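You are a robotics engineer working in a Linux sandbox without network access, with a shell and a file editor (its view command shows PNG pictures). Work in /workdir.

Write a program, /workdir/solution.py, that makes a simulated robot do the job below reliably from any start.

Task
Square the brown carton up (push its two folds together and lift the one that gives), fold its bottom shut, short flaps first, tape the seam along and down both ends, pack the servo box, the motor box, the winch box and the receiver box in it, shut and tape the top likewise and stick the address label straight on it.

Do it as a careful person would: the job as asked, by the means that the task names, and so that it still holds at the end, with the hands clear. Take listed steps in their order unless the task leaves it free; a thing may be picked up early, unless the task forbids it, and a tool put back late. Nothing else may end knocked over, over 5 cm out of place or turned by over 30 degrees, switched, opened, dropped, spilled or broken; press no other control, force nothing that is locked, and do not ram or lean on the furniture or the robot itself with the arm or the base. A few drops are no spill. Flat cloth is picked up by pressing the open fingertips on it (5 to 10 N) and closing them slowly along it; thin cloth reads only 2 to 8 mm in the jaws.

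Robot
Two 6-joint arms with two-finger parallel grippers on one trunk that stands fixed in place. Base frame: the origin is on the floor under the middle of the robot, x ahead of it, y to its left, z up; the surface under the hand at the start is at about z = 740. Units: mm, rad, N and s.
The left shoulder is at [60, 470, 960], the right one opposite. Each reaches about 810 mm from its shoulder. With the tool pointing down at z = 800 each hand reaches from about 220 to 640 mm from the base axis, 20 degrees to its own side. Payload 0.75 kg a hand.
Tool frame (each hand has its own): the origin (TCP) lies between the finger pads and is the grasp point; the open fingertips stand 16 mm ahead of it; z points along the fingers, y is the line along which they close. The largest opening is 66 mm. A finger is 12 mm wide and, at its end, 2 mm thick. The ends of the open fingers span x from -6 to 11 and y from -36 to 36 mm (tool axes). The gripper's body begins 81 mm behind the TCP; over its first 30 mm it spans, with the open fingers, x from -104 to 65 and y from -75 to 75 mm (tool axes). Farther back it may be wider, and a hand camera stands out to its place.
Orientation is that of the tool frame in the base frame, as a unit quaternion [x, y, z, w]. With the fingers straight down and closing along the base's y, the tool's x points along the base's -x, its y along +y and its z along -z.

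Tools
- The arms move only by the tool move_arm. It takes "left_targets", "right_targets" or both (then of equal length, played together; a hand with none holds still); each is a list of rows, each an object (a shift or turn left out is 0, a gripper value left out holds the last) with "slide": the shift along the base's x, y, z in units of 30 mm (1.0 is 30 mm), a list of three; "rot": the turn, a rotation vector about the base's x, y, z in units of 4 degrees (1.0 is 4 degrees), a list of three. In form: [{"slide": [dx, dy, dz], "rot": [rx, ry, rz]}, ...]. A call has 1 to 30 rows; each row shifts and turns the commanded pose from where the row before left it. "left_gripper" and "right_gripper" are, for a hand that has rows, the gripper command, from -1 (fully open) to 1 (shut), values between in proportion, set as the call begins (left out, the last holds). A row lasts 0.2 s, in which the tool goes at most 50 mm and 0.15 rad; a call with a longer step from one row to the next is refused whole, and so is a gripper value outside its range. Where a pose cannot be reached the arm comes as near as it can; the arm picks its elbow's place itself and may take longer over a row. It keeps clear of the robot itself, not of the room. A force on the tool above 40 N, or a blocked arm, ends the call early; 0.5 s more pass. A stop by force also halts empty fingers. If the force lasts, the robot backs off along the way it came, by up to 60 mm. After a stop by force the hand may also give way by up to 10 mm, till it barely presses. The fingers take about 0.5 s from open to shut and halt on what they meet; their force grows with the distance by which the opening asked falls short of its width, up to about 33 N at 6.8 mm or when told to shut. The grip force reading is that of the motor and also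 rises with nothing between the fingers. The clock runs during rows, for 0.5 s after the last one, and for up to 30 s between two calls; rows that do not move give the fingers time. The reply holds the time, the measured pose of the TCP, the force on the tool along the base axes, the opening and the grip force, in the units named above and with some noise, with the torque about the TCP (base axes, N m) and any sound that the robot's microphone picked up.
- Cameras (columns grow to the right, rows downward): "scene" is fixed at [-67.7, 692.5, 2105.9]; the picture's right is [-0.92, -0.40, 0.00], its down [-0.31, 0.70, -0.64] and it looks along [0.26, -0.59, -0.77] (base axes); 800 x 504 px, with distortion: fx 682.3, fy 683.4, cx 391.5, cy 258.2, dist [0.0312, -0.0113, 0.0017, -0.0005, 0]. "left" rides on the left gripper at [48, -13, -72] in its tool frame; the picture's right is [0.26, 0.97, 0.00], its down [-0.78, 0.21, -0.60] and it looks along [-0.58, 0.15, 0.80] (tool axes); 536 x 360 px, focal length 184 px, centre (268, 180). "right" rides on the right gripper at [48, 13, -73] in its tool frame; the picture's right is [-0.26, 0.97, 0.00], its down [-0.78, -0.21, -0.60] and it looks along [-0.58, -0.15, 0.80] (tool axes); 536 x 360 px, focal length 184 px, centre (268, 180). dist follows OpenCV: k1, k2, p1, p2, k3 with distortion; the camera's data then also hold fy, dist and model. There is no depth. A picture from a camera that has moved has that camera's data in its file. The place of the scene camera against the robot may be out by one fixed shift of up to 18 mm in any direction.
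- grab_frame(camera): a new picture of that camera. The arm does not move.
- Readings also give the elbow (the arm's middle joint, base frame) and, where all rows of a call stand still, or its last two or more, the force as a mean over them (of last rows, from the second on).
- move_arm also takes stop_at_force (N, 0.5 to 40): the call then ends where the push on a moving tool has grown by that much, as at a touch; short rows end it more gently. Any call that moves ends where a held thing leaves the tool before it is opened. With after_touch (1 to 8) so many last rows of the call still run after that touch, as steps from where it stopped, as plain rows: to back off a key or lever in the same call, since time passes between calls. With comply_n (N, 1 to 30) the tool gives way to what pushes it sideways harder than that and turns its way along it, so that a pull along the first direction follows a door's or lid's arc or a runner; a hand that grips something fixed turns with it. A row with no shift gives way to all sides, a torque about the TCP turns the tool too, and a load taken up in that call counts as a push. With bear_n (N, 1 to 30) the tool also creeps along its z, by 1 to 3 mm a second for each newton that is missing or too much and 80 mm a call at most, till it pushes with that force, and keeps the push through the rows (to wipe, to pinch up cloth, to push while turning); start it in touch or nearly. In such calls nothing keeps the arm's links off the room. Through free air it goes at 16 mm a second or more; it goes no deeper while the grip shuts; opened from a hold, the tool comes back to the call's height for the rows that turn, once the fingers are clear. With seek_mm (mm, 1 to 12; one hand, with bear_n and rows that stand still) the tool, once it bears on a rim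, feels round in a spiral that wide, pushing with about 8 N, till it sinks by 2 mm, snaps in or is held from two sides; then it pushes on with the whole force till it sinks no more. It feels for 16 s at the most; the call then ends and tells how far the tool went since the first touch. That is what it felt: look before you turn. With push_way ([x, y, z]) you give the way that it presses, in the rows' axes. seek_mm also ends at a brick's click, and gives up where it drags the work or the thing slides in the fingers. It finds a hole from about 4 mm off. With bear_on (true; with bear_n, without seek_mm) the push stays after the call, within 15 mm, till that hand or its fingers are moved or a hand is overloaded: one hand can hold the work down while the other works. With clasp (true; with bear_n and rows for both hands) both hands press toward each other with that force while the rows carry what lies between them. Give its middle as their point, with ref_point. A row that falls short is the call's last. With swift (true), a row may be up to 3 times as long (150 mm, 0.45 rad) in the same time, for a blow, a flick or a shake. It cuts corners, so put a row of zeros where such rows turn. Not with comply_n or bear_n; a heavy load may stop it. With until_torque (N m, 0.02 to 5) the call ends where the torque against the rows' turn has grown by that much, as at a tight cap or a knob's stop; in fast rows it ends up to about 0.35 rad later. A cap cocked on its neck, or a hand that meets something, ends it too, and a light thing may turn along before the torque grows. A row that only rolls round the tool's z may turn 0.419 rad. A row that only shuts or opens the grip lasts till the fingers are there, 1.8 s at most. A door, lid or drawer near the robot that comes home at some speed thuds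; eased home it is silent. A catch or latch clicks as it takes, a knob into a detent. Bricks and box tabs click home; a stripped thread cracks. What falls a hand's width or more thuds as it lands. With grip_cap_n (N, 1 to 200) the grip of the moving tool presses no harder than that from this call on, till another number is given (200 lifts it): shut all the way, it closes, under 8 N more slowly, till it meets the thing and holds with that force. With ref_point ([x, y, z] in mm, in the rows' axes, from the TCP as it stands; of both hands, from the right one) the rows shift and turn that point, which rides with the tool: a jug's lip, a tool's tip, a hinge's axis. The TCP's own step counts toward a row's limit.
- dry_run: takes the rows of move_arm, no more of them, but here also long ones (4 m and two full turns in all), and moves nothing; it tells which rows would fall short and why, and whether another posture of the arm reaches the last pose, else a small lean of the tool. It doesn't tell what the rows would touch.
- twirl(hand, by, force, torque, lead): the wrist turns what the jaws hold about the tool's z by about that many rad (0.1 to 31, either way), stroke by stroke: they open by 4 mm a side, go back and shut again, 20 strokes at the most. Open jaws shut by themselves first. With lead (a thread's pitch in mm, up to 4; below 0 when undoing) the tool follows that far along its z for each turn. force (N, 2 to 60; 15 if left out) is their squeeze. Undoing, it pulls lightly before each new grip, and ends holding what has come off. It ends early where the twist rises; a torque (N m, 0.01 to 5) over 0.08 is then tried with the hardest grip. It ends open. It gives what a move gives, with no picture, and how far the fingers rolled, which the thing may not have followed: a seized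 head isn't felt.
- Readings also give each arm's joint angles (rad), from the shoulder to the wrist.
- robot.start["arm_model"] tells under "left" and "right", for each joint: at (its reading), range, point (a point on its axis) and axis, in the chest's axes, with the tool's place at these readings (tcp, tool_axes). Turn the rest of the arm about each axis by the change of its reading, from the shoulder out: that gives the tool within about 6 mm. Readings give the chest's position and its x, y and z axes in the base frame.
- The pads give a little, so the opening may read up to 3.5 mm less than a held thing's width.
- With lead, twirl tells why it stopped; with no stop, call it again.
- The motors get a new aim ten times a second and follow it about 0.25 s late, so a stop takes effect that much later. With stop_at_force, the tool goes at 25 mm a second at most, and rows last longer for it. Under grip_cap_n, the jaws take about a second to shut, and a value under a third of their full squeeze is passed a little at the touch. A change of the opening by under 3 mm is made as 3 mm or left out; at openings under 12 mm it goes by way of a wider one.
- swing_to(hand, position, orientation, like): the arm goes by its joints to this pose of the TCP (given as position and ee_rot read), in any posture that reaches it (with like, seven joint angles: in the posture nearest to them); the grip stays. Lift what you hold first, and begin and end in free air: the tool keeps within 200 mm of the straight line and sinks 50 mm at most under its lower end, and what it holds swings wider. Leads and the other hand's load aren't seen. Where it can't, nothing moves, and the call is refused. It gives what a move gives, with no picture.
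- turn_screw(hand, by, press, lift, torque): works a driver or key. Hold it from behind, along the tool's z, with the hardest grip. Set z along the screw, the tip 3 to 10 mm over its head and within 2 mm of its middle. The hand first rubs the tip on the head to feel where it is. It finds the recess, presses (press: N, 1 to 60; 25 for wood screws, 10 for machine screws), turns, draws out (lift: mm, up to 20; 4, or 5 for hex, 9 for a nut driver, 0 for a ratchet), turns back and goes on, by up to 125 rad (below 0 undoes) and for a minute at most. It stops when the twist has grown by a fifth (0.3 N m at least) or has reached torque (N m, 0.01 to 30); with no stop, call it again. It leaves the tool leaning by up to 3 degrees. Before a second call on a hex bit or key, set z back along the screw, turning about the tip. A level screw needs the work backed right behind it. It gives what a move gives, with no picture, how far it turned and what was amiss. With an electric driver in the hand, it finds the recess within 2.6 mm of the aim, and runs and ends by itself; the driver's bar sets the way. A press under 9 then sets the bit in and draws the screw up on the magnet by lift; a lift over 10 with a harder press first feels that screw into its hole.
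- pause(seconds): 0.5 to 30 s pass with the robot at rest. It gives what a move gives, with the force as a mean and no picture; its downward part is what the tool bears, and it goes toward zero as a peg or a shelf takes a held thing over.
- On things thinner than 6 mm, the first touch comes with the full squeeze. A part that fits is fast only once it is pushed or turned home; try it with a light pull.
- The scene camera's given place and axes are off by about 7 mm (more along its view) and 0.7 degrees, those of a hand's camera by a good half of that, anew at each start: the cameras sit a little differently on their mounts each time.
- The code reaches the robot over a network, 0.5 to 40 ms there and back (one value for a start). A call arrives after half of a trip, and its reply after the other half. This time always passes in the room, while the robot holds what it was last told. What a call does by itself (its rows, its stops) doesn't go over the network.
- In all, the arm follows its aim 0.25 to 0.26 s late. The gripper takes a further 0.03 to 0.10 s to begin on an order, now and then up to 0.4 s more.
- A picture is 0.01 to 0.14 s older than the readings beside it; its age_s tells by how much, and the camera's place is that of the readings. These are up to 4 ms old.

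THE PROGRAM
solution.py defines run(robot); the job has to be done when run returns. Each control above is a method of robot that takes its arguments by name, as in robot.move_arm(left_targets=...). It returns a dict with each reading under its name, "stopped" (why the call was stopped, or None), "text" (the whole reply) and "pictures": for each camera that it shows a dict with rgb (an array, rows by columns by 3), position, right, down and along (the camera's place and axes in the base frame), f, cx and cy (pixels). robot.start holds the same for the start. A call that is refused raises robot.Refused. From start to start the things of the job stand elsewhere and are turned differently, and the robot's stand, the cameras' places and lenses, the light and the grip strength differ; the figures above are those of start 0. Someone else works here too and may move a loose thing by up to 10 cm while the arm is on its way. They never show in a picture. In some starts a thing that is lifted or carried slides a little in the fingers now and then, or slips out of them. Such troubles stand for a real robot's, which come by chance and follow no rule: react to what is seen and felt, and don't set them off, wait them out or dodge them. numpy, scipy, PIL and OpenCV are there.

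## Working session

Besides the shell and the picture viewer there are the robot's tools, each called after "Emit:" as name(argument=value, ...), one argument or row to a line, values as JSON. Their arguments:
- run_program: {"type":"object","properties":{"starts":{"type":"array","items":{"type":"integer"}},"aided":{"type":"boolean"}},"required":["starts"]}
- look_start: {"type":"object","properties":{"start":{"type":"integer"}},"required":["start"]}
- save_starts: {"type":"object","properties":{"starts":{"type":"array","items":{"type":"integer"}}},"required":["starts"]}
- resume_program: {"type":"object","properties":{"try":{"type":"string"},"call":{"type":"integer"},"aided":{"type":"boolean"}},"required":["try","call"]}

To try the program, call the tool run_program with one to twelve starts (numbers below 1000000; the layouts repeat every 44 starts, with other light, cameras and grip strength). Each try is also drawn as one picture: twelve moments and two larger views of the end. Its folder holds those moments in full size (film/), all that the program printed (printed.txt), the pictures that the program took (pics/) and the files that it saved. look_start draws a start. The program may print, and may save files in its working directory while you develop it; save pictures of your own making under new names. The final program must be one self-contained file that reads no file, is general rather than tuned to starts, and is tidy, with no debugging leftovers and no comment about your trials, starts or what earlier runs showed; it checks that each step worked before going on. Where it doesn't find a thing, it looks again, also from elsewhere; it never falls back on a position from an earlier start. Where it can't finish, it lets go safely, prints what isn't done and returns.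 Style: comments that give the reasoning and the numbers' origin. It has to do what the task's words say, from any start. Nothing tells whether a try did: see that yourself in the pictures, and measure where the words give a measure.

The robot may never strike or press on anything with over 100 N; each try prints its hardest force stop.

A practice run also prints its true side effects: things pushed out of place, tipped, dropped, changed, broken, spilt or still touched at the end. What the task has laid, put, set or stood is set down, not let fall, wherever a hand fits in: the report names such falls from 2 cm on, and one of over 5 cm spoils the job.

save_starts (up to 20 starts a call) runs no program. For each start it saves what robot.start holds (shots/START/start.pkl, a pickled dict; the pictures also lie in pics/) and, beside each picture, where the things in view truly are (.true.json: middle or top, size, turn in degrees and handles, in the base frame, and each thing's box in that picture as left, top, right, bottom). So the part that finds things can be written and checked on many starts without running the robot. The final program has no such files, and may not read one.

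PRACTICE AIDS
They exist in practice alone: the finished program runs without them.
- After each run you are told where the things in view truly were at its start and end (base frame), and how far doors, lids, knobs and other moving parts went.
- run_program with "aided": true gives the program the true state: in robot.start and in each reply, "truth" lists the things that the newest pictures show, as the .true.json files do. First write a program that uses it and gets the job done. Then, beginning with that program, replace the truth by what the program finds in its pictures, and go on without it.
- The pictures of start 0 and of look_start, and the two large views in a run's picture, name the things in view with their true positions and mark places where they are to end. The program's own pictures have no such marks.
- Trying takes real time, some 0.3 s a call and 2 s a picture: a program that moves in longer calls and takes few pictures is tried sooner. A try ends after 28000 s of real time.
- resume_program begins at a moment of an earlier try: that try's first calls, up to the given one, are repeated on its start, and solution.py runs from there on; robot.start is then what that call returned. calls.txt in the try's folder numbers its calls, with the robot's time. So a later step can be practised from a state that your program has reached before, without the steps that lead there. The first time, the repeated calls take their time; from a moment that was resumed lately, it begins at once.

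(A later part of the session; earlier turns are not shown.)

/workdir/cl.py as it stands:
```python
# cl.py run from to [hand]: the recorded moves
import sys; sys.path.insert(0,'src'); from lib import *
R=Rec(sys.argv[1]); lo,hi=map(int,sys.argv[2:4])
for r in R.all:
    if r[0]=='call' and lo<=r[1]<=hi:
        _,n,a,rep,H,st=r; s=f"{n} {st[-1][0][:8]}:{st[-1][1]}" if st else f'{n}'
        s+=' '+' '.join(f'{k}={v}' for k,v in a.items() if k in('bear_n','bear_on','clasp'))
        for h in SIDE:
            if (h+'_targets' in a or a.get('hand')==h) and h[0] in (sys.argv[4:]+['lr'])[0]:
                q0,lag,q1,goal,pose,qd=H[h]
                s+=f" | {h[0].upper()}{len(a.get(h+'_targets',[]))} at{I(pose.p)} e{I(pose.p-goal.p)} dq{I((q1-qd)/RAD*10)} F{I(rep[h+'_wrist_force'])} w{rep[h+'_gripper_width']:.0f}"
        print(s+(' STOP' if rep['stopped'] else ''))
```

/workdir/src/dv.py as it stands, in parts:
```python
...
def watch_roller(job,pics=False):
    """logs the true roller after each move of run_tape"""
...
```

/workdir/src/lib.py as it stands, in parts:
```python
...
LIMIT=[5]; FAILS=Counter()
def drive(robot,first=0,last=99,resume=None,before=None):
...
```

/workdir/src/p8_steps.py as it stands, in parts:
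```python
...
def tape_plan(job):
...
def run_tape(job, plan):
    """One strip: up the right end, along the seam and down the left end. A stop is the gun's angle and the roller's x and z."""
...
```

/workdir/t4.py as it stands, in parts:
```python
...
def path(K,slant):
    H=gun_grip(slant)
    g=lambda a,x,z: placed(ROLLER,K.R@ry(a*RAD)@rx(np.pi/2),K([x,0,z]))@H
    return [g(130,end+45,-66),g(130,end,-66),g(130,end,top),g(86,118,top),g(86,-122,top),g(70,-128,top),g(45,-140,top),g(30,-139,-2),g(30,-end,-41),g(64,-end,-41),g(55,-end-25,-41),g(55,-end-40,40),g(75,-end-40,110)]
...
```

```bash
cd /workdir; cat src/p2_arm.py; cat src/p4_plan.py
```

```text
# ---------------------------------------------------------------- moving

class Trouble(Exception):
    """A step cannot be done or did not work."""


# The joints as fitted to their readings: springs that sag under the arm's weight, with a friction
# that lets them trail their aim, the more so the more they carry.
STIFF = vec(215, 215, 215, 80, 165, 80)      # N m a radian
WEIGHTS = vec(9.7, 3.8, 2.7)                 # N at elbow, wrist and tool
FRICTION, LOAD_FRICTION = vec(0.18, 0.69, 0.32, 0.16, 0.25, 0.21) * RAD, 0.41
ROWS = 30                                    # the most in one call
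OPEN = 66.0


@lru_cache(maxsize=None)
def hand_balls(width):
    """The gripper as balls (x, y, z, radius) in the tool frame, from its data and its pictures."""
    balls = []
    for s in (1, -1):
        for z, half_x, r, gap in ((14.5, 4, 1.5, 0), (8, 5, 3, 0), (-3, 7, 4.5, 1), (-14, 8, 6.5, 2),
                                  (-27, 10, 9, 3), (-42, 14, 11, 4), (-56, 17, 11, 5), (-70, 14, 11, 5)):
            balls += [(2 + x, s * (width / 2 + gap + r), z, r) for x in (-half_x, half_x)]
    balls += [(x, y, -91, 13) for x in (-12, 12) for y in np.linspace(-64, 64, 7)]       # rail
    balls += [(52, y, -82, 15) for y in (-12, 12)]                                       # camera
    balls += [(x, y, z, r) for x, z, r in ((-45, -128, 14), (-70, -128, 17), (-88, -118, 17), (-95, -107, 11))
              for y in (r - 25, 25 - r)]                                                 # its stalk
    balls += [(0, 0, z, 30) for z in (-125, -160, -195)]                                 # wrist
    return np.array(balls, float)


class Arm(Links):
    def __init__(self, hand):
        super().__init__(hand)
        self.told = Links(hand)        # the arm as the robot takes it to be
        self.offset = np.zeros(6)      # true joint angle minus its reading
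        self.lag = np.zeros(6)         # aim minus reading, but for the sag
        self.goal = None               # the true pose last asked for
        self.asked = OPEN              # the opening last asked for
        self.load = None               # balls round what it holds, in the tool frame
        self.bearing = False           # whether it was left pressing down

    def correct(self, errors):
        """Takes in the errors of its six readings (degrees) and of its shoulder's pose."""
        self.offset, self.shoulder = errors[:6] * RAD, self.told.shoulder @ nudge(errors[6:])
        return self

    def holding(self, balls=None, pose=Pose()):
        """The arm as it stands now, bare or with the balls of a thing at a pose in its tool frame."""
        arm = copy(self)
        arm.load = None if balls is None else np.column_stack([pose(balls[:, :3]), balls[:, 3]])
        return arm

    def read(self, reply):
        self.q = np.array(reply[self.hand + '_joint angles'])[[0, 1, 3, 4, 5, 6]]
        self.width, self.squeeze = reply[self.hand + '_gripper_width'], reply[self.hand + '_gripper_force']

    @property
    def joints(self):
        return self.q + self.offset

    @property
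    def pose(self):
        return self.forward(self.joints)

    def balls(self, q=None):
        """Hand, load and links as balls in the base frame."""
        tool, elbow, wrist = self.chain(self.joints if q is None else q)
        own = hand_balls(round(self.width))
        own = own if self.load is None else np.vstack([own, self.load])
        t = np.linspace(0.1, 1, 7)[:, None]
        links = np.vstack([wrist + t * (elbow - wrist), elbow + t[:5] * (self.shoulder.p - elbow)])
        return np.vstack([np.column_stack([tool(own[:, :3]), own[:, 3]]), np.column_stack([links, [42.0] * len(links)])])

    def sag(self, q):
        """How far the arm's weight takes each joint past its aim."""
        def energy(q):
            tool, elbow, wrist = self.chain(q)
            return WEIGHTS @ (elbow[2], wrist[2], tool.p[2]) / 1000

        return (energy(q) - np.array([energy(q + 1e-4 * e) for e in np.eye(6)])) / 1e-4 / STIFF

    def lead(self, lag, q):
        """The part of a lag that friction accounts for. A little too small a lead converges; too large a one would hunt."""
        most = 0.9 * (FRICTION + LOAD_FRICTION * np.abs(self.sag(q)))
        return np.clip(lag, -most, most)

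    def braced(self, pose, force, standing=False):
        """What to ask of the soft arm so that it is at `pose` while its tips push with `force`.

        While the arm stands, friction carries the load on its three pitch joints.
        """
        q = self.follow(pose, self.joints)
        give = self.jacobian(q) @ force / 1000 / STIFF
        return self.forward(q + give * (vec(1, 0, 0, 1, 0, 1) if standing else 1))


class Body:
    """Both arms, commanded in true poses."""

    def __init__(self, robot):
        self.robot = robot
        self.left, self.right = self.arms = Arm('left'), Arm('right')
        self.take(robot.start)
        for arm in self.arms:
            arm.goal = arm.pose

    def take(self, reply):
        self.reply = reply
        for arm in self.arms:
            arm.read(reply)

    def call(self, control, **arguments):
        try:
            self.take(getattr(self.robot, control)(**arguments))
        except self.robot.Refused as refusal:
            raise Trouble('the robot refused a move (%s)' % refusal)

    def other(self, arm):
        return self.right if arm is self.left else self.left

    def play(self, tracks, press=(), unled=(), grips=None, rest=0, **options):
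        """Runs one pose or posture a row for each arm in `tracks`; tells why it stopped, or None.

        The aim is raised by the sag, and led by the friction in the way that each joint moves.
        An arm in `press` is meant to be held back by something, so its lag is taken as real. For
        a free arm any lag beyond the friction is a drift or a load, and is made up for.
        """
        count = max(len(t) for t in tracks.values())
        for first in range(0, count, ROWS - rest):
            call, aims = dict(options), {}
            for arm, track in tracks.items():
                q, lag = arm.q, arm.lag
                before = arm.told.forward(q + lag - arm.sag(q))
                rows = []
                for k in range(first, min(first + ROWS - rest, count)):
                    to = track[min(k, len(track) - 1)]
                    arm.goal = to if isinstance(to, Pose) else arm.forward(to)
                    step = (arm.follow(to, q + arm.offset) if isinstance(to, Pose) else to) - arm.offset - q
                    q = q + step
                    lag = arm.lead(lag + 8 * step, q) * (arm not in unled)
                    aim = arm.told.forward(q + lag - arm.sag(q))
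                    slide, rot = aim.p - before.p, turn_of(aim.R @ before.R.T)
                    # A row may go 50 mm and 0.15 rad; what is left over goes into the next one.
                    part = min(1, 49 / (np.linalg.norm(slide) + 1e-9), 0.147 / (np.linalg.norm(rot) + 1e-9))
                    before = before.toward(aim, part)
                    rows.append({'slide': (part * slide / 30).tolist(), 'rot': (part * rot / (4 * RAD)).tolist()})
                aims[arm] = arm.told.follow(before, q)
                call[arm.hand + '_targets'] = rows + [{'slide': [0, 0, 0]}] * rest
            for arm, width in (grips or {}).items():
                arm.asked = width
                call[arm.hand + '_gripper'] = float(np.clip(1 - 2 * width / OPEN, -1, 1))
            self.call('move_arm', **call)
            stopped = self.reply['stopped']
            for arm, aim in aims.items():
                lag = aim - arm.q + arm.sag(arm.q)
                arm.lag = lag if arm in press else arm.lead(lag, arm.q)
                if stopped:      # the robot then aims at where it is
                    arm.goal, arm.lag = arm.pose, arm.sag(arm.q)
            if stopped:
                return stopped
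        return None

    def move(self, paths, step=30.0, **options):
        """Straight pieces through the given poses, the arms keeping time with each other."""
        tracks = {arm: [] for arm in paths}
        at = {arm: arm.goal if arm in options.get('press', ()) else arm.pose for arm in paths}
        for k in range(max(len(p) for p in paths.values())):
            to = {arm: path[min(k, len(path) - 1)] for arm, path in paths.items()}
            gaps = [at[arm].gap(to[arm]) for arm in paths]
            n = int(np.ceil(max(1, *[max(d / step, a / min(0.12, step / 150)) for d, a in gaps])))
            for arm in paths:
                tracks[arm] += [at[arm].toward(to[arm], (i + 1) / n) for i in range(n)]
            at = to
        return self.play(tracks, **options)

    def go(self, arm, *path, within=None, **options):
        """Moves one arm; with `within` it then corrects till it is that near (mm)."""
        stopped = self.move({arm: path}, **options)
        for _ in range(4 if within else 0):
            d, a = arm.pose.gap(path[-1])
            if stopped or (d < within and a < within / 150):
                break
            stopped = self.move({arm: [path[-1]]})
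        return stopped

    def carry(self, arm, path, within=2, **options):
        """Moves a hand that holds something."""
        if self.go(arm, *path, within=within, **options):
            raise Trouble('the %s hand was stopped or lost its hold' % arm.hand)

    def push(self, arm, path, **options):
        """Moves one arm against something that holds it back."""
        if self.move({arm: path}, press=[arm], **options):
            raise Trouble('the %s hand was stopped' % arm.hand)

    def turn_wrist_over(self, arm):
        """Next to a straight wrist the tool's poses do not tell its two rolls apart, so this goes by the joints."""
        q = arm.q * vec(1, 1, 1, 1, -1, 1)
        to = arm.told.forward(q)
        self.call('swing_to', hand=arm.hand, position=to.p.tolist(), orientation=Rot.from_matrix(to.R).as_quat().tolist(),
                  like=np.insert(q, 2, 0).tolist())
        arm.goal, arm.lag = arm.pose, q - arm.q + arm.sag(arm.q)
        if np.abs(q - arm.q).max() > 0.2:
            raise Trouble('the %s wrist does not turn over' % arm.hand)

    def hands(self, widths, **options):
        """Sets the openings while the arms stand still."""
        call = {}
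        for arm, width in widths.items():
            if width != arm.asked or options:
                arm.asked = width
                call[arm.hand + '_targets'] = [{'slide': [0, 0, 0]}] * 3
                call[arm.hand + '_gripper'] = float(np.clip(1 - 2 * width / OPEN, -1, 1))
        if call:
            self.call('move_arm', **call, **options)

    def grip(self, arm, width, **options):
        self.hands({arm: width}, **options)
        return arm.width

# ---------------------------------------------------------------- finding a way

def between(poses, step=25.0):
    """The poses with more of them put in between."""
    out = [poses[0]]
    for a, b in zip(poses, poses[1:]):
        d, angle = a.gap(b)
        n = int(np.ceil(max(1, d / step, angle * 200 / step)))
        out += [a.toward(b, (i + 1) / n) for i in range(n)]
    return out


STAND = span(Pose(), (-400, -700, 600), (175, 700, 820))
GUARDED = Blocks([span(Pose(), (-400, -700, 600), (176, 700, 835))])


def off_guard(arm, q):
    """How clear the hand is of the zone round the stand in which the robot halts it, as dry_run tells.

    That goes by the readings, and takes hold from 2 mm before; the halt is silent, so it counts double.
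    """
    balls = hand_balls(round(arm.width))
    return 2 * (GUARDED.clearance(np.column_stack([arm.told.forward(q - arm.offset)(balls[:, :3]), balls[:, 3]])) - 4)


class Space:
    """How clear an arm's postures are of the things, the table and the other arm."""

    def __init__(self, body, arm, blocks):
        self.arm, self.other = arm, body.other(arm).balls()
        self.blocks = Blocks(list(blocks) + [span(Pose(), (-400, -1200, 600), (1400, 1200, TABLE)), STAND]
                             + [span(a.shoulder, (-100, -75, -250), (60, 75, -70)) for a in body.arms])

    def room(self, q):
        balls = self.arm.balls(q)
        return min(self.blocks.clearance(balls), apart(balls, self.other) - 10, off_guard(self.arm, q))

    def free(self, a, b, need):
        """Whether the straight way in the joints keeps the clearance that `need` asks for."""
        n = int(np.abs(b - a) @ REACH / 18) + 2
        steps = (a + t * (b - a) for t in np.random.default_rng(0).permutation(np.linspace(0, 1, n)))
        return all(self.room(q) >= need(q) for q in steps)

    def handy(self, q, like):
        """Whether rows of tool poses can lead through a posture: wrist and elbow bent, and the wrist off the shoulder's axis."""
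        out = np.hypot(*self.arm.shoulder.local(self.arm.chain(q)[2])[:2])
        return joint_room(q) > 0.1 and q[4] * np.sign(like[4]) > 0.25 and q[2] > 0.6 and out > 130 and q[1] + q[2] > 0

    def way(self, a, b, margin):
        """Postures from a to b, from two random trees. Near ends that are tight themselves the margin is eased."""
        ends = [(q, self.room(q) - 1.5) for q in (a, b)]

        def need(q):
            return min([margin] + [r + 0.04 * max(0, np.abs(q - e) @ REACH - 60) for e, r in ends])

        if self.free(a, b, need):
            return [a, b]
        rng = np.random.default_rng(1)
        trees = [[a]], [[b]]
        for k in range(4000):
            mine, theirs = trees[k % 2], trees[1 - k % 2]
            aim = mine[rng.integers(len(mine))][-1]
            if k % 3 == 0 or k < 12:      # most ways out lead up, or back along the fingers
                here = self.arm.forward(aim)
                aim = self.arm.follow(here.shifted(Z * rng.uniform(20, 120) - here.R[:, 2] * rng.uniform(0, 60)), aim)
            else:
                aim = aim + rng.normal(size=6) * rng.choice([25, 60, 130]) / REACH
            near, meet = (min(tree, key=lambda branch: np.abs(branch[-1] - aim) @ REACH) for tree in (mine, theirs))
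            if self.handy(aim, a) and self.free(near[-1], aim, need):
                mine.append(near + [aim])
                if self.free(aim, meet[-1], need):
                    path = (mine[-1] + meet[::-1])[::1 if k % 2 else -1]
                    return self.shortened(self.shortened(path, need)[::-1], need)
        raise Trouble('the %s arm finds no free way' % self.arm.hand)

    def shortened(self, path, need):
        path = [a + t * (b - a) for a, b in zip(path, path[1:]) for t in (0, 0.33, 0.67)] + path[-1:]
        kept = [0]
        while kept[-1] < len(path) - 1:
            i = kept[-1]
            kept.append(next(j for j in range(len(path) - 1, i, -1) if j == i + 1 or self.free(path[i], path[j], need)))
        return [path[i] for i in kept]

    def gate(self, a, b, margin):
        """A posture between a and b with room to swing the wrist through straight."""
        level = a[4] / (a[4] - b[4])
        for aside, lift, stretch in product((0, 0.35, 0.8), (0, 0.25, 0.5, 0.8), (0, 0.4)):
            for t in sorted(np.linspace(0, 1, 7), key=lambda t: abs(t - level)):
                ends = [a + t * (b - a) - vec(aside, lift, stretch, 0, 0, 0) for _ in range(2)]
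                ends[0][4], ends[1][4] = 0.35 * np.sign(a[4]), 0.35 * np.sign(b[4])
                if self.handy(ends[0], a) and self.arm.forward(ends[0]).p[0] > 180 and self.free(*ends, lambda q: margin + 10):
                    return ends[0]
        raise Trouble('the %s arm has no room to turn its wrist over' % self.arm.hand)


# About how far the hand's parts go, in mm, for a radian of each joint.
REACH = vec(550, 550, 450, 180, 250, 110)


def swing(body, arm, way, step=35.0):
    """Moves the arm through these postures, straight in its joints."""
    track = []
    for a, b in zip(way, way[1:]):
        poses = [arm.forward(a + t * (b - a)) for t in np.linspace(0, 1, 9)]
        d, angle = np.max([p.gap(n) for p, n in zip(poses, poses[1:])], axis=0) * 8
        n = int(np.ceil(max(1, d / step, angle * 280 / step, np.abs(b - a).max() * 250 / step)))
        track += [a + (b - a) * (i + 1) / n for i in range(n)]
    if body.play({arm: track + track[-1:]}):
        raise Trouble('the %s arm met something on its way' % arm.hand)


def retreat(body, arm, *shifts, step=18.0):
    """Takes the fingertips away by these steps, rising over the stand. A wrist that would come straight or to a stop is kept stiff."""
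    way = [arm.joints]
    for shift in shifts:
        n = int(np.linalg.norm(shift) / 20) + 1
        for _ in range(n):
            before = way[-1]
            aim = arm.forward(before).shifted(shift / n)
            aim = next((aim.shifted(Z * up) for up in range(0, 60, 5) if off_guard(arm, arm.follow(aim.shifted(Z * up), before)) > 4), aim)
            q = arm.follow(aim, before)
            if (q[4] * np.sign(before[4]) < min(0.3, abs(before[4])) or joint_room(q) < min(0.08, joint_room(before))
                    or arm.slack(aim) < 8):
                q = before.copy()
                for _ in range(5):
                    J = arm.jacobian(q)[:3]
                    q[:3] += np.linalg.solve(J @ J.T + 900 * np.eye(3), J @ (aim(TIP) - arm.forward(q)(TIP)))
            way.append(q)
    swing(body, arm, way, step + 3)


def travel(body, arm, goal, blocks, margin=22.0, within=None, step=35.0):
    """Takes the arm round the things to a posture, or to a pose in the nearest posture."""
    if isinstance(goal, Pose):
        choice = arm.postures(goal)
        if not choice:
            raise Trouble('the %s arm cannot reach its place' % arm.hand)
        goal = min(choice, key=lambda q: np.abs(q - arm.joints) @ REACH)
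    space = Space(body, arm, blocks)
    if arm.joints[4] * goal[4] < 0:
        swing(body, arm, space.way(arm.joints, space.gate(arm.joints, goal, margin), margin), step)
        body.turn_wrist_over(arm)
    swing(body, arm, space.way(arm.joints, goal, margin), step)
    if within:
        end = arm.forward(goal)
        if max(np.multiply(arm.pose.gap(end), (1, 150))) > within:
            body.go(arm, end, within=within)


Plan = namedtuple('Plan', 'arm path posture room')


def choose(body, arm, options, blocks, work=(), beyond=(), enough=15.0, step=30.0):
    """The best of several lists of poses, with the posture to begin it in and its clearance.

    `blocks` must be kept clear of all along; `work` is what the fingers are meant to touch, so only
    the rest of the hand must keep clear of it, and only in the first two poses. Poses `beyond`
    the path's end need only be within reach.
    """
    space = Space(body, arm, blocks)
    work = Blocks(work) if work else None
    best = None
    for poses in options:
        for q in arm.postures(poses[0]):
            dense = between(poses, step)
            track = arm.traced(q, dense)
            if not track or not arm.traced(track[-1], between([poses[-1], *beyond], step)):
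                continue
            # Soft joints track badly at full stretch, next to a stop and with a straight wrist.
            score = -np.abs(q - arm.joints) @ REACH / 700
            score -= max(0, 35 - min(arm.slack(p) for p in poses)) / 4
            score -= max(0, 0.3 - min(joint_room(t) for t in track)) * 25
            score -= max(0, 0.4 - min(abs(t[4]) for t in track)) * 50
            room = enough
            for k, t in enumerate(track):
                if best and score + room < best[0]:
                    break
                balls = arm.balls(t)
                body_balls = balls[balls[:, 3] > 6]
                room = min(room, space.blocks.clearance(body_balls), apart(balls, space.other) - 5, off_guard(arm, t))
                if work and k <= len(between(poses[:2], step)) - 1:
                    room = min(room, work.clearance(balls[balls[:, 3] > 11.5]))
            if not best or score + room > best[0]:
                best = score + room, Plan(arm, poses, q, room)
    if not best:
        raise Trouble('the %s arm has no posture for its next step' % arm.hand)
    return best[1]


def possible(plan, cases):
    """What `plan` gives for those cases that it can deal with."""
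    found = []
    for case in cases:
        try:
            found.append(plan(case))
        except Trouble as trouble:
            last = trouble
    if not found:
        raise last
    return found
```

```bash
cd /workdir; cat src/lib.py; cat lg.py; cat wr.sh; cat dev.sh; cat build.sh; diff <(sed -n '/^def run_tape/,/^def pin_down/p' old/src_105/p8_steps.py) /dev/null | head -90
```

```text
# development loader and harness: all parts in one namespace
import glob as _g, os as _o, pickle, time, sys, re as _re, copy as _copy, traceback
SRC=_o.environ.get('SRC','/workdir/src')
for _f in sorted(_g.glob(SRC+'/p[0-9]*.py')):
    exec(compile(open(_f).read(), _f, 'exec'), globals())
np.set_printoptions(precision=1, suppress=True, linewidth=170)
def I(v): return str(np.round(v).astype(int).tolist()).replace(' ','')
def load(f): return pickle.load(open(f,'rb'))
def loads(f):
    with open(f,'rb') as h:
        while True:
            try: yield pickle.load(h)
            except EOFError: return
_print=print
TR={}; FRESH={}; LOG=[None]
def log(*a):
    if LOG[0]: print(*a,file=LOG[0],flush=True)
    else: print(*a,flush=True)
class Spy:
    """counts calls, keeps the truth, logs odd lines"""
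    def __init__(s,robot,n=0): s.r=robot; s.n=n; s.start=robot.start; s.Refused=robot.Refused; s.t=0; s.see(robot.start)
    def see(s,r):
        new={t['name']:t for t in r.get('truth',[])}; FRESH.update(new); TR.update(new); s.t=r.get('time_s',s.t)
    def __getattr__(s,k):
        def f(**a):
            s.n+=1; s.args=a
            if k!='grab_frame' and s.looked: FRESH.clear()
            s.looked=k=='grab_frame'; r=getattr(s.r,k)(**a); s.see(r)
            if k!='grab_frame':
                for l in r.get('text','').split('\n'):
                    if l.startswith('stopped'): l=l[:95]+' L%s R%s'%(I(r['left_wrist_force']),I(r['right_wrist_force']))
                    if l.strip() and not l.startswith(('left','right','chest','time_s','stops so far')): log(f'   >>{s.n}',l[:200])
            else:
                for p in r['pictures'].values(): p['call']=s.n
            return r
        return f
    looked=False
TNAME={'board':'goods board','feeder':'address label','label':'address label','loose label':'address label','tape gun':'red tape gun'}
def tfit(T):
    W={n.split()[2]:t for n,t in T.items() if n.endswith('wall')}
    th=[t['now'] if w!='back' else 180-t['now'] for w,t in W.items()]
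    if not th: return None
    th=th[0]*RAD
    folds={(w,e):TR.get(f'brown carton {w} {e} flap',{'now':0})['now']*RAD for w in WALLS for e in ('top','bottom')}
    pl=Carton(Pose(),th,folds).plates(); A=[];B=[]
    for n,t in T.items():
        k=n.split()[2:]
        if n=='brown carton': key='front'
        elif n.endswith('wall'): key=k[0]
        elif n.endswith('flap'): key=(k[0],k[1])
        else: continue
        p,l,h=pl[key]; A.append(p([h/2,0,0])); B.append(t['centre'])
    A=np.array(A);B=np.array(B,float)
    if th<10*RAD and 'brown carton' in TR: return Carton(tpose(TR['brown carton'],740),th,folds)
    if len(A)<4: return None
    R=Rot.align_vectors(B-B.mean(0),A-A.mean(0))[0].as_matrix()
    return Carton(Pose(B.mean(0)-R@A.mean(0),R),th,folds)
def tpose(t,z=None):
    c=np.array(t['centre'],float)
    if z is not None: c[2]=z
    return Pose(c,rz((t['yaw']+90*('gun' not in t['name']))*RAD))
def cs(c): return f"{(c.up or 'l')[0]}{I(c.middle)} y{c.yaw/RAD:.0f} W{c.shear/RAD:.0f} "+' '.join(f'{k[0][0]}{k[1][0]}{v/RAD:.0f}' for k,v in c.folds.items() if abs(v)>4*RAD and not(c.up and k[1]!=c.up and v>1.3))
def state(job,name):
    if name=='carton':
        c=job.carton; t=tfit(FRESH); s=cs(c)
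        if t:
            s+=f' | err{I(c.middle-t.middle-job.gauge)} y{-c.swing_to(t.yaw)/RAD:.0f} W{(c.shear-t.shear)/RAD:.0f} '+' '.join(f'{k[0][0]}{k[1][0]}={v/RAD:.0f}' for k,v in t.folds.items() if abs(v-c.folds.get(k,0))>7*RAD and f'brown carton {k[0]} {k[1]} flap' in FRESH)
            if t.up!=c.up or max(np.abs(t.pose.R[2]))<.998: s+=' TILT'+str(t.pose.R[2].round(2))
        return s
    p=job.pose(name); s=f'{I(p.p)} y{p.yaw/RAD:.0f}'; t=FRESH.get(TNAME.get(name,name))
    if name in job.held: h=job.held[name][1]; s+=f' held{I(h.p)}'+(I(turn_of(h.R@gun_grip(0).R)/RAD) if 'gun' in name else '')
    if t: s+=f" | err{I(p.p-t['centre']-job.gauge)} y{((p.yaw-tpose(t).yaw)/RAD+90)%180-90:.0f}"
    return s
def unlean(R):
    z=R[:,2]; az=np.arctan2(z[1],z[0])/RAD; t=np.arccos(np.clip(-z[2],-1,1))/RAD; M=lean(az,t,0).T@R
    return round(az),round(t),round(np.arctan2(M[1,0],M[0,0])/RAD)
def frozen(job):
    b=job.body; r,rep=b.robot,b.reply; b.robot=b.reply=None; d=pickle.dumps(job); b.robot,b.reply=r,rep; return d
REC=[None]; PEEK=set(); PEEK_CAMS=['scene']; PEEK_ROWS=[30]
def record(*a):
    if REC[0]: pickle.dump(a,REC[0]); REC[0].flush()
def wrap(owner,name,make):
    if owner: setattr(owner,name,make(getattr(owner,name)))
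    else: globals()[name]=make(globals()[name])
Job.gauge=np.zeros(3)
def instrument():
    def view(f):
        def g(eyes,name,pic,arms):
            v=f(eyes,name,pic,arms); v.call=pic.get('call'); v.name=name
            record('shot',v.call,name,dict(pic,rgb=cv2.imencode('.png',pic['rgb'])[1]),arms,dict(FRESH)); return v
        return g
    wrap(Eyes,'view',view)
    def seeing(tag):
        def make(f):
            def g(job,name,views,*a):
                record(tag,job.body.robot.n,name,[v.call for v in views],[x for x in a if not isinstance(x,Match)],frozen(job),dict(FRESH)); t=time.process_time(); m=f(job,name,views,*a)
                if tag=='hunt': log(f"  {job.body.robot.n} hunt {name.split()[-1 if 'gun' in name else 0]} {''.join(v.name[0] for v in views)} {'found' if m else 'no'}",state(job,name) if m else ''); return m
                log(f"  {job.body.robot.n} {tag} {name.split()[-1 if 'gun' in name else 0]} {''.join(v.name[0] for v in views)} {m.shown:.0f}/{m.part*100:.0f}%/{m.doubt:.1f}{'' if m.sure else '!'}",state(job,name),*[f'{time.process_time()-t:.0f}s']*(tag=='hunt')); return m
            return g
        return make
    wrap(Job,'track',seeing('track')); wrap(Job,'hunt',seeing('hunt'))
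    def enter(f):
        def g(job,p):
            if p.room<6 or min(map(p.arm.slack,p.path))<15: log('    ',p.arm.hand,'room',round(p.room),unlean(p.path[0].R),'slack',round(min(map(p.arm.slack,p.path))),'q5',round(p.posture[4],1))
            return f(job,p)
        return g
    wrap(Job,'enter',enter)
    def take(f):
        def g(b,reply):
            pre=[(a.q.copy(),a.lag.copy()) for a in b.arms] if hasattr(b.left,'q') else None; f(b,reply); r=b.robot
            if pre and hasattr(r,'args'):
                record('call',r.n,r.args,{k:v for k,v in reply.items() if k not in('pictures','truth')},{a.hand:(*p,a.q.copy(),a.goal,a.pose,a.follow(a.goal,a.joints)-a.offset) for a,p in zip(b.arms,pre)},[(x.name,x.lineno) for x in traceback.extract_stack() if 'p8_' in x.filename])
                if PEEK and any(x.name in PEEK for x in traceback.extract_stack()) and not any(x.name in('travel','look') for x in traceback.extract_stack()):
                    n=r.n; FRESH.clear()
                    for c in PEEK_CAMS: b.job.eyes.view(*b.job.eyes.shoot(c))
                    t=tfit(FRESH)
                    if t: log(f'     peek {n}',cs(t),'TILT'+str(t.pose.R[2].round(2)) if max(np.abs(t.pose.R[2]))<.999 else '')
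        return g
    wrap(Body,'take',take)
    def step(n):
        def make(f):
            def g(job,*a):
                r=job.body.robot; log(f'{r.n} t{r.t:.0f} {n}',*[x if isinstance(x,(str,int)) else I(x) if isinstance(x,np.ndarray) else '' for x in a]); record('ck',r.n,n,frozen(job),dict(TR))
                globals()['ROWS']=PEEK_ROWS[0] if n in PEEK else 30
                try: return f(job,*a)
                except Trouble as e:
                    if not hasattr(e,'told'): e.told=1; log(f'  !!{r.n} {n}:',repr(e),'line',[x.lineno for x in traceback.extract_tb(e.__traceback__) if 'p8_' in x.filename])
                    raise
            return g
        return make
    for n in 'crack_carton open_carton tip_up square_up draw_square crease_short shift_carton fold_shorts fold_first_long fold_second_long hold_seam take_gun run_tape put_gun_back put_box_back check_tape slide_shut lay_down pack_box take_label stick_label press_on return_gun'.split(): wrap(None,n,step(n))
def rundir(run): return (_g.glob(f'/workdir/runs/{run}')+_g.glob(f'/workdir/runs/{run.replace("/","_start")}')+_g.glob(f'/workdir/runs/{run}_*'))[0]
class Rec:
    '''a run's records, for work offline'''
    def __init__(s,run):
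        s.all=list(loads(rundir(run)+'/rec.pkl')); s.shots={r[1]:r for r in s.all if r[0]=='shot'}; s.seen=[r for r in s.all if r[0] in('track','hunt')]
    def shot(s,n):
        _,_,name,pic,arms,_=s.shots[n]; return name,dict(pic,rgb=cv2.imdecode(pic['rgb'],1)),arms
    def at(s,n,k=0):
        '''job, name, views of the k-th track/hunt record at call n'''
        r=[r for r in s.seen if r[1]==n][k]; job=pickle.loads(r[5]); FRESH.clear(); FRESH.update(r[6])
        for m,x in s.shots.items():
            if m<=n: TR.update(x[5])
        return job,r[2],s.views(job,r[3])
    def views(s,job,calls):
        vs=[job.eyes.view(*s.shot(c)) for c in calls]
        for v,c in zip(vs,calls): v.call=c; v.name=s.shots[c][2]
        return vs
def restore(robot,run,n):
    ck=[r for r in loads(rundir(run)+'/rec.pkl') if r[0]=='ck' and r[1]==n][0]
    job=pickle.loads(ck[3]); TR.update(ck[4]); job.body.robot=Spy(robot,n); return job
class Abort(Exception): pass
LIMIT=[5]; FAILS=Counter()
def drive(robot,first=0,last=99,resume=None,before=None):
    globals()['print']=lambda *a,**k:_print(*a,**{'file':LOG[0],**k})
    LOG[0]=open('log.txt','w'); REC[0]=open('rec.pkl','wb'); instrument(); t0=time.time()
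    def fh(f):
        def g(job):
            FAILS['all']+=1
            if FAILS['all']>=LIMIT[0]: raise Abort('too many troubles')
            f(job)
        return g
    wrap(None,'free_hands',fh)
    try:
        job=restore(robot,*resume) if resume else Job(Spy(robot))
        job.body.job=job
        for a in job.body.arms: a.bearing=getattr(a,'bearing',False)
        if before: before(job)
        for k,(what,nxt) in list(enumerate(STAGES))[first:last]:
            record('ck',job.body.robot.n,what,frozen(job),dict(TR)); log(f'== {job.body.robot.n} stage {k} {what}'); pursue(job,nxt)
            if k==0:
                t=TR.get('brown carton')
                if t: job.gauge=(job.carton.pose.p-t['centre'])*(1,1,0)
                log('gauge',I(job.gauge),*[n.split()[0][:2]+state(job,n).replace(' ','') for n in job.places])
        LIMIT[0]=99; free_hands(job); job.body.hands({arm: OPEN for arm in job.body.arms}); end='DONE'
    except Exception as e:
        end='FAILED '+repr(e)[:80]; log(traceback.format_exc(limit=-4) if not isinstance(e,(Trouble,Abort)) else '')
    log(end,f'{(time.time()-t0)/60:.0f} min cpu {time.process_time():.0f}'); _print(end)
exec(compile(open('/workdir/src/dv.py').read(),'dv','exec'),globals())
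# lg.py run [from [to]] [-a]: the log without the uneventful lines
import sys,re,glob
a=[x for x in sys.argv[1:] if x!='-a']; every='-a' in sys.argv
lo,hi=(list(map(int,a[1:]))+[0,10**6][len(a)-1:])[:2]
for f in sorted(glob.glob('/workdir/runs/'+(a[0].replace('/','_start') if '/' in a[0] else a[0]+'_*')+'/log.txt')):
    out=[]; n=0; last=None; print('#####',f.split('/')[-2])
    for l in open(f):
        l=l.rstrip(); m=re.match(r'[ =>!]*(\d+)',l); n=int(m[1]) if m else n
        if not lo<=n<=hi or not l: continue
        if l.startswith('gauge'):
            e=[abs(int(v)) for x in re.findall(r'err\[(.*?)\]',l) for v in x.split(',')]; out.append(l[:16]+' maxerr %d'%max(e or [0])); continue
        if re.match(r' +\d+ (track|hunt)',l):
            e=re.search(r'err\[(.*?)\] y(\S+)(?: W(\S+))?(.*)',l)
            big=e and (max(abs(int(v)) for v in e[1].split(','))>4 or abs(float(e[2]))>2 or abs(float(e[3] or 0))>3 or 'TILT' in e[4] or re.search(r'[fb][tb]=',e[4]))
            key=(l.split()[2],re.sub(r'\d+s$','',l.split('|')[-1]))
            if not every and (not(big or '!' in l or ' hunt ' in l) or key==last): continue
            last=key; l=' '+re.sub(r' +',' ',l.replace('track ','').replace('carton ','').replace('-0 ','0 ').replace('TILT','T')).strip()
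        elif re.match(r'\d+ t\d+ ',l):
            l=re.sub(r' t\d+ ',' ',l).strip()
            if out and re.match(r'\d+ [a-z_]+',out[-1]) and len(out[-1])<150: out[-1]+='; '+l; continue
        elif l.startswith('=='): l=' '.join(l.split()[:4])
        elif 'heard' in l:
            l=l.strip().replace('heard: ','').replace(', ','').replace('rip','r')
            if out and out[-1].startswith('>>') and 'stopped' not in out[-1]: out[-1]+=' '+l[2:]; continue
        elif 'stopped' in l: l=re.sub(r'; the comm.*?( L\[|$)',r'\1',l.strip())
        out.append(l[:170])
    print('\n'.join(out))
cat runs/$1*/log.txt | awk '/^   w[0-9]/{printf "%s ", $0; next} {print}' | sed 's/ tilt [0-9]*//; s/believed/b/; s/carton \[/c[/' | cut -c1-150
#!/bin/bash
cat > /workdir/solution.py <<F
import sys; sys.path.insert(0,'/workdir/src')
from lib import *
def run(robot):
    LIMIT[0]=${1:-5}; drive(robot)
F
#!/bin/bash
# concatenates the parts into one self-contained file
cd /workdir; out=${1:-solution.py}
cat src/head.txt src/p[0-9]*.py > $out
python -c "import ast,sys; ast.parse(open('$out').read())" && wc -l $out
1,66d0
< def run_tape(job, plan):
<     """One strip: up the right end, along the seam and down the left end.
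< 
<     A stop is the gun's angle and the roller's x and z. The gun twists in the jaws like a spring, so
<     held aslant to the card it evens out the roller's push. The tape takes from about 4 N on.
<     """
<     body, left, right = job.body, job.left, job.right
<     aside = 0
< 
<     def roll(way, force, *stops, step=7):
<         """Gives what was heard. The push takes the soft arm off the seam by some 10 mm, which is made up for."""
<         nonlocal aside
<         K = job.carton.rim
<         body.push(right, [aimed(job, *stop).shifted(-aside * K.R[:, 1]) for stop in stops], step=step,
<                   bear_n=force, push_way=(K.R @ way).tolist())
<         aside = np.clip(aside + K.local(job.pose('tape gun')(ROLLER))[1], -16, 16)
<         return body.reply.get('heard', '')
< 
<     def free(way, *stops):
<         """Off the card. The push has left the arm's aim some 18 mm inside it, which is taken back first."""
<         nonlocal aside
<         right.lag, aside = np.zeros(6), 0
<         body.carry(right, [right.pose.shifted(job.carton.rim.R @ way * -18)], within=None, step=7)
<         for stop in stops:
<             body.carry(right, [aimed(job, *stop)], step=7, within=3)
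< 
<     job.enter(plan)
<     views = [job.see(camera) for camera in ('scene', 'left', 'right')]
<     job.track('carton', views, 4)
<     job.track('tape gun', views, 8)
<     body.carry(right, [aimed(job, 130, END + 28, -66), aimed(job, 130, END + 3, -66)], step=10)
<     job.unchecked = True
<     # The push builds up slowly, so the roller first stands for two seconds.
<     roll(-X, 5, *[(130, END, -66)] * 10)
<     roll(-X, 5, (130, END, 4), step=4)
<     # The roller has to be well over the edge before it is pressed down, or it drops behind it and jams.
<     free(-X, (120, END + 3, TOP + 4), (86, END - 31, TOP + 3))
<     roll(-Z, 5.5, *[(86, END - 31, TOP)] * 7)
<     for x in (65, 20, -20):
<         roll(-Z, 5.5, (86, x, TOP))
<     if right.width > 27:
<         raise Trouble('the roller has jammed')
< 
<     # The tape now holds the flaps. The left hand makes way, and holds the carton beside the seam.
<     K = job.carton.rim
<     job.lift_off(left)
<     pin_down(job, K, ((-70, 62), (-50, 62)), leans((-60, -75, -90), (45, 55, 65), (0, 180), K.R))
<     for x in (-70, 14 - END):
<         roll(-Z, 5.5, (86, x, TOP))
<     free(-Z, (70, 8 - END, TOP + 4), (45, -END - 4, TOP), (30, -END - 3, -2))
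<     # The twist takes the roller up to 25 mm lower than it is asked to go. It stands till tape is heard to come off the roll.
<     for z in (-2, 2, 5):
<         if 'rip' in roll(X, 5.5, *[(30, -END, z)] * 10):
<             break
<     roll(X, 5.5, (30, -END, -31), step=2.5)
<     # Tipped forward, the gun brings its blade on to the tape.
<     for angle in (40, 48, 54, 60, 66):
<         if 'snap' in roll(X, 4, (angle, -END, -31), step=5):
<             break
<     free(X, (55, -END - 30, -38), (55, -END - 40, 40))
<     body.carry(right, [aimed(job, 75, -END - 40, 110)], step=15)
<     job.lift_off(left)
<     retreat(body, left, Z * 35)
< 
< 
< def pin_down(job, top, spots, axes=None):
```

```bash
cd /workdir; python lg.py 112/10 230 330 -a; python cl.py 112/10 270 310 r | cut -c1-170
```

```text
##### 112_start10
 233 slr 296/91%/1.3 b[354,-195,876] y53 W92 fb91 lb87 bb36 rb86 | err[-2,0,-1] y0 W2
233 hold_seam
 239 slr 299/90%/1.3 b[356,-196,876] y53 W91 fb90 lb88 bb35 rb86 | err[0,0,-1] y0 W1
 247 slr 265/95%/1.4 b[355,-198,876] y53 W90 fb90 lb88 bb89 rb86 | err[0,0,-1] y0 W0
247 take_gun
     right room 0 (26, 12, 180) slack 239 q5 -0.7
 253 gun slr 195/86%/1.4 [405,-598,769] y27 | err[-2,-1,0] y-0
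 264 gun sr 109/78%/3.1 [409,-600,973] y-38 held[47,-18,-10][0,11,1] | err[-2,1,0] y-0
264 run_tape
 269 slr 181/77%/2.2 b[355,-199,876] y54 W89 fb88 lb88 bb88 rb86 | err[-1,0,0] y1 W-0
 269 gun slr 147/74%/2.5! [605,-385,936] y143 held[47,-18,-9][-1,10,0] | err[2,-2,2] y1
>>276 rrr 285 snap
 304 slr 139/86%/1.9 b[356,-199,876] y54 W89 fb87 lb88 bb90 rb86 | err[0,-1,-1] y1 W-1 fb=53
 304 gun slr 157/72%/2.5! [255,-117,1101] y-20 held[50,-18,-5][0,5,0] | err[0,-1,3] y-1
>>311 r 312 r 313 r 319 snap
327 put_gun_back
 329 gun sr 138/75%/2.6! [219,-100,1180] y-32 held[53,-11,-5][-1,4,7] | err[2,-1,3] y-2
     right room 0 (59, 73, -80) slack 231 q5 -1.7
270 free:590  | R5 at[601,-381,975] e[0,-1,-14] dq[-1,17,1,3,-5,6] F[13,-1,-12] w22
271 free:590  | R1 at[601,-380,990] e[-1,0,1] dq[0,-1,1,1,-3,1] F[2,-1,-12] w22
272 free:590  | R5 at[581,-365,989] e[0,0,0] dq[1,0,2,3,-2,-4] F[13,-1,-11] w22
273 roll:566  | R5 at[576,-368,993] e[3,-9,3] dq[-8,-4,0,5,4,-32] F[16,-5,-13] w22
274 roll:566  | R3 at[571,-364,993] e[3,-10,3] dq[-8,-2,2,10,1,-30] F[17,-6,-11] w23
275 roll:566  | R11 at[569,-361,1021] e[2,-6,1] dq[-6,0,-1,1,1,-34] F[2,-4,-13] w23
276 roll:566  | R11 at[572,-361,1053] e[3,-7,1] dq[-7,0,-4,-2,4,-26] F[5,-5,-13] w23
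277 free:590  | R3 at[575,-355,1069] e[-5,9,11] dq[9,-13,0,-3,-2,28] F[-11,3,-2] w23
278 free:590  | R1 at[580,-365,1059] e[0,-1,1] dq[-1,1,-1,0,-2,0] F[-9,1,-2] w23
279 free:590  | R12 at[559,-348,1102] e[1,0,-4] dq[-1,4,-2,-5,2,5] F[14,-1,-8] w23
280 free:590  | R1 at[556,-348,1105] e[-1,0,-1] dq[-1,-1,1,-4,2,-1] F[15,-1,-7] w23
281 free:590  | R27 at[455,-271,1140] e[0,1,2] dq[-2,2,-6,-10,-3,17] F[13,-1,-7] w22
282 free:590  | R1 at[455,-272,1138] e[-1,1,0] dq[1,-1,1,-1,1,-1] F[14,0,-7] w22
283 roll:566 bear_n=5.5 | R8 at[453,-274,1137] e[-2,-2,6] dq[-1,-2,5,16,-16,-17] F[0,1,5] w22
284 roll:566 bear_n=5.5 | R6 at[418,-256,1136] e[-2,-5,5] dq[-1,2,12,34,-32,-45] F[11,-1,6] w22
285 roll:566 bear_n=5.5 | R7 at[380,-230,1136] e[-3,-4,5] dq[2,2,13,34,-36,-47] F[11,1,7] w22
286 roll:566 bear_n=5.5 | R6 at[348,-207,1136] e[-3,-4,5] dq[5,4,13,39,-44,-50] F[9,2,8] w22
287 run_tape:611 
288 run_tape:611 
289 run_tape:611 
290 pin_down:645 
291 pin_down:648 
292 pin_down:648 
293 pin_down:648 
294 pin_down:648 
295 pin_down:649 bear_n=20 bear_on=True
296 roll:566 bear_n=5.5 | R8 at[309,-178,1136] e[-1,-4,5] dq[1,9,11,19,-53,-31] F[10,4,8] w22
297 roll:566 bear_n=5.5 | R7 at[270,-147,1137] e[-1,-1,6] dq[4,13,5,2,-55,-13] F[-1,-7,7] w22
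298 run_tape:619  | R3 at[272,-147,1138] e[2,0,-17] dq[3,24,17,5,-38,-9] F[2,0,-16] w22
299 free:590  | R14 at[222,-101,1151] e[-2,0,10] dq[0,-9,-6,-5,5,5] F[-2,-10,-7] w22
300 free:590  | R1 at[222,-98,1146] e[-2,2,4] dq[1,-1,-6,-4,4,2] F[2,0,3] w22
301 free:590  | R1 at[225,-100,1142] e[1,0,0] dq[-2,2,-1,-2,-2,2] F[0,1,1] w22
305 free:590  | R20 at[153,-50,1091] e[0,0,-7] dq[0,6,4,2,0,3] F[3,-10,-3] w22
306 free:590  | R1 at[153,-49,1094] e[0,1,-5] dq[2,6,-2,10,0,-9] F[1,-1,-12] w22
307 free:590  | R1 at[150,-48,1098] e[-2,2,-1] dq[1,4,-2,-5,1,-2] F[-4,12,-8] w22
308 free:590  | R1 at[153,-51,1099] e[1,0,0] dq[-1,-1,0,-1,1,0] F[-2,13,-5] w22
309 free:590  | R10 at[132,-38,1059] e[0,-2,3] dq[-1,-7,4,-5,2,5] F[2,-10,0] w22
310 free:590  | R1 at[132,-35,1057] e[-1,0,0] dq[0,0,0,-3,0,1] F[3,-10,-2] w22
```

```bash
cd /workdir; cat > solution.py <<'E'
import sys; sys.path.insert(0,'/workdir/src')
import lib
from lib import *
def before(job):
    watch_roller(job); lib.run_tape(job,tape_plan(job))
def run(robot):
    LIMIT[0]=1; drive(robot,0,0,resume=('112/10',264),before=before)
E
```

```text
(no output)
```

Emit:
resume_program(
  try="112_start10",
  call=264,
  aided=true,
)

```text
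start 10: the program ran to its end; ended at 576 s after 161 calls; force stops 1, the hardest at 40 N; side effects: none; picture: runs/113_start10/film.png
truly, at the start (base frame, mm): brown carton middle [374.0, -205.0, 742.0], turned -96.0 degrees; servo box middle [294.0, 114.0, 765.0], turned -93.0 degrees; brown carton inside top [330.0, -201.0, 828.0], turned -96.0 degrees; motor box middle [289.0, 14.0, 769.0], turned -93.0 degrees; winch box middle [388.0, 109.0, 767.0], turned -93.0 degrees; receiver box middle [383.0, 9.0, 761.0], turned -93.0 degrees; address label middle [528.0, 45.0, 815.0], turned -97.0 degrees; brown carton left wall middle [377.0, -170.0, 749.0], turned to 2.0 degrees (shut 90.0, open 0.0); brown carton left bottom flap middle [288.0, -161.0, 749.0], turned to 0.0 degrees (shut 90.0, open 0.0); brown carton front bottom flap middle [281.0, -196.0, 742.0], turned to 0.0 degrees (shut 90.0, open 0.0); brown carton left top flap middle [467.0, -179.0, 749.0], turned to 0.0 degrees (shut 90.0, open 0.0); brown carton front top flap middle [467.0, -214.0, 742.0], turned to 0.0 degrees (shut 90.0, open 0.0); brown carton back wall middle [357.0, -374.0, 752.0], turned to 178.0 degrees (shut 90.0, open 0.0); brown carton back bottom flap middle [264.0, -365.0, 752.0], turned to 0.0 degrees (shut 90.0, open 0.0); goods board middle [339.0, 61.0, 744.0], turned -93.0 degrees; brown carton back top flap middle [451.0, -383.0, 752.0], turned to 0.0 degrees (shut 90.0, open 0.0)
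truly, at the end (base frame, mm): brown carton middle [319.0, -286.0, 876.0], turned -32.0 degrees; servo box middle [294.0, 114.0, 765.0], turned -93.0 degrees; motor box middle [289.0, 14.0, 769.0], turned -93.0 degrees; winch box middle [388.0, 109.0, 767.0], turned -93.0 degrees; receiver box middle [388.0, 14.0, 761.0], turned -93.0 degrees; address label middle [528.0, 45.0, 815.0], turned -97.0 degrees; brown carton front bottom flap middle [338.0, -257.0, 953.0], turned to 52.9 degrees (shut 90.0, open 0.0); red tape gun middle [409.0, -595.0, 769.0], turned 31.0 degrees; brown carton right bottom flap middle [429.0, -254.0, 924.0], turned to 88.8 degrees (shut 90.0, open 0.0); brown carton right wall middle [466.0, -276.0, 876.0], turned to 91.9 degrees (shut 90.0, open 0.0); brown carton front top flap middle [320.0, -285.0, 783.0], turned to 1.0 degrees (shut 90.0, open 0.0); brown carton back bottom flap middle [388.0, -165.0, 953.0], turned to 53.0 degrees (shut 90.0, open 0.0); brown carton left bottom flap middle [297.0, -168.0, 924.0], turned to 88.8 degrees (shut 90.0, open 0.0); brown carton right top flap middle [466.0, -276.0, 787.0], turned to 0.3 degrees (shut 90.0, open 0.0); brown carton left wall middle [260.0, -146.0, 876.0], turned to 91.9 degrees (shut 90.0, open 0.0); brown carton back wall middle [407.0, -136.0, 876.0], turned to 88.1 degrees (shut 90.0, open 0.0)
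truly, parts that move: brown carton left wall turns from 90 (shut) to 0 (open) degrees: 2 at the start, 2 to 135 on the way, 91.9 at the end; brown carton left bottom flap turns from 90 (shut) to 0 (open) degrees: 0 at the start, -42.3 to 98.1 on the way, 88.8 at the end; brown carton front bottom flap turns from 90 (shut) to 0 (open) degrees: 0 at the start, -0.4 to 90.3 on the way, 52.9 at the end; brown carton left top flap turns from 90 (shut) to 0 (open) degrees: 0 at the start, 0 to 0.2 on the way, 0.1 at the end; brown carton front top flap turns from 90 (shut) to 0 (open) degrees: 0 at the start, -0.9 to 1.4 on the way, 1 at the end; brown carton back wall turns from 90 (shut) to 0 (open) degrees: 178 at the start, 45 to 178 on the way, 88.1 at the end; brown carton back bottom flap turns from 90 (shut) to 0 (open) degrees: 0 at the start, -14.2 to 90.3 on the way, 53 at the end; brown carton back top flap turns from 90 (shut) to 0 (open) degrees: 0 at the start, -1.5 to 1.8 on the way, -0.4 at the end
DONE
```

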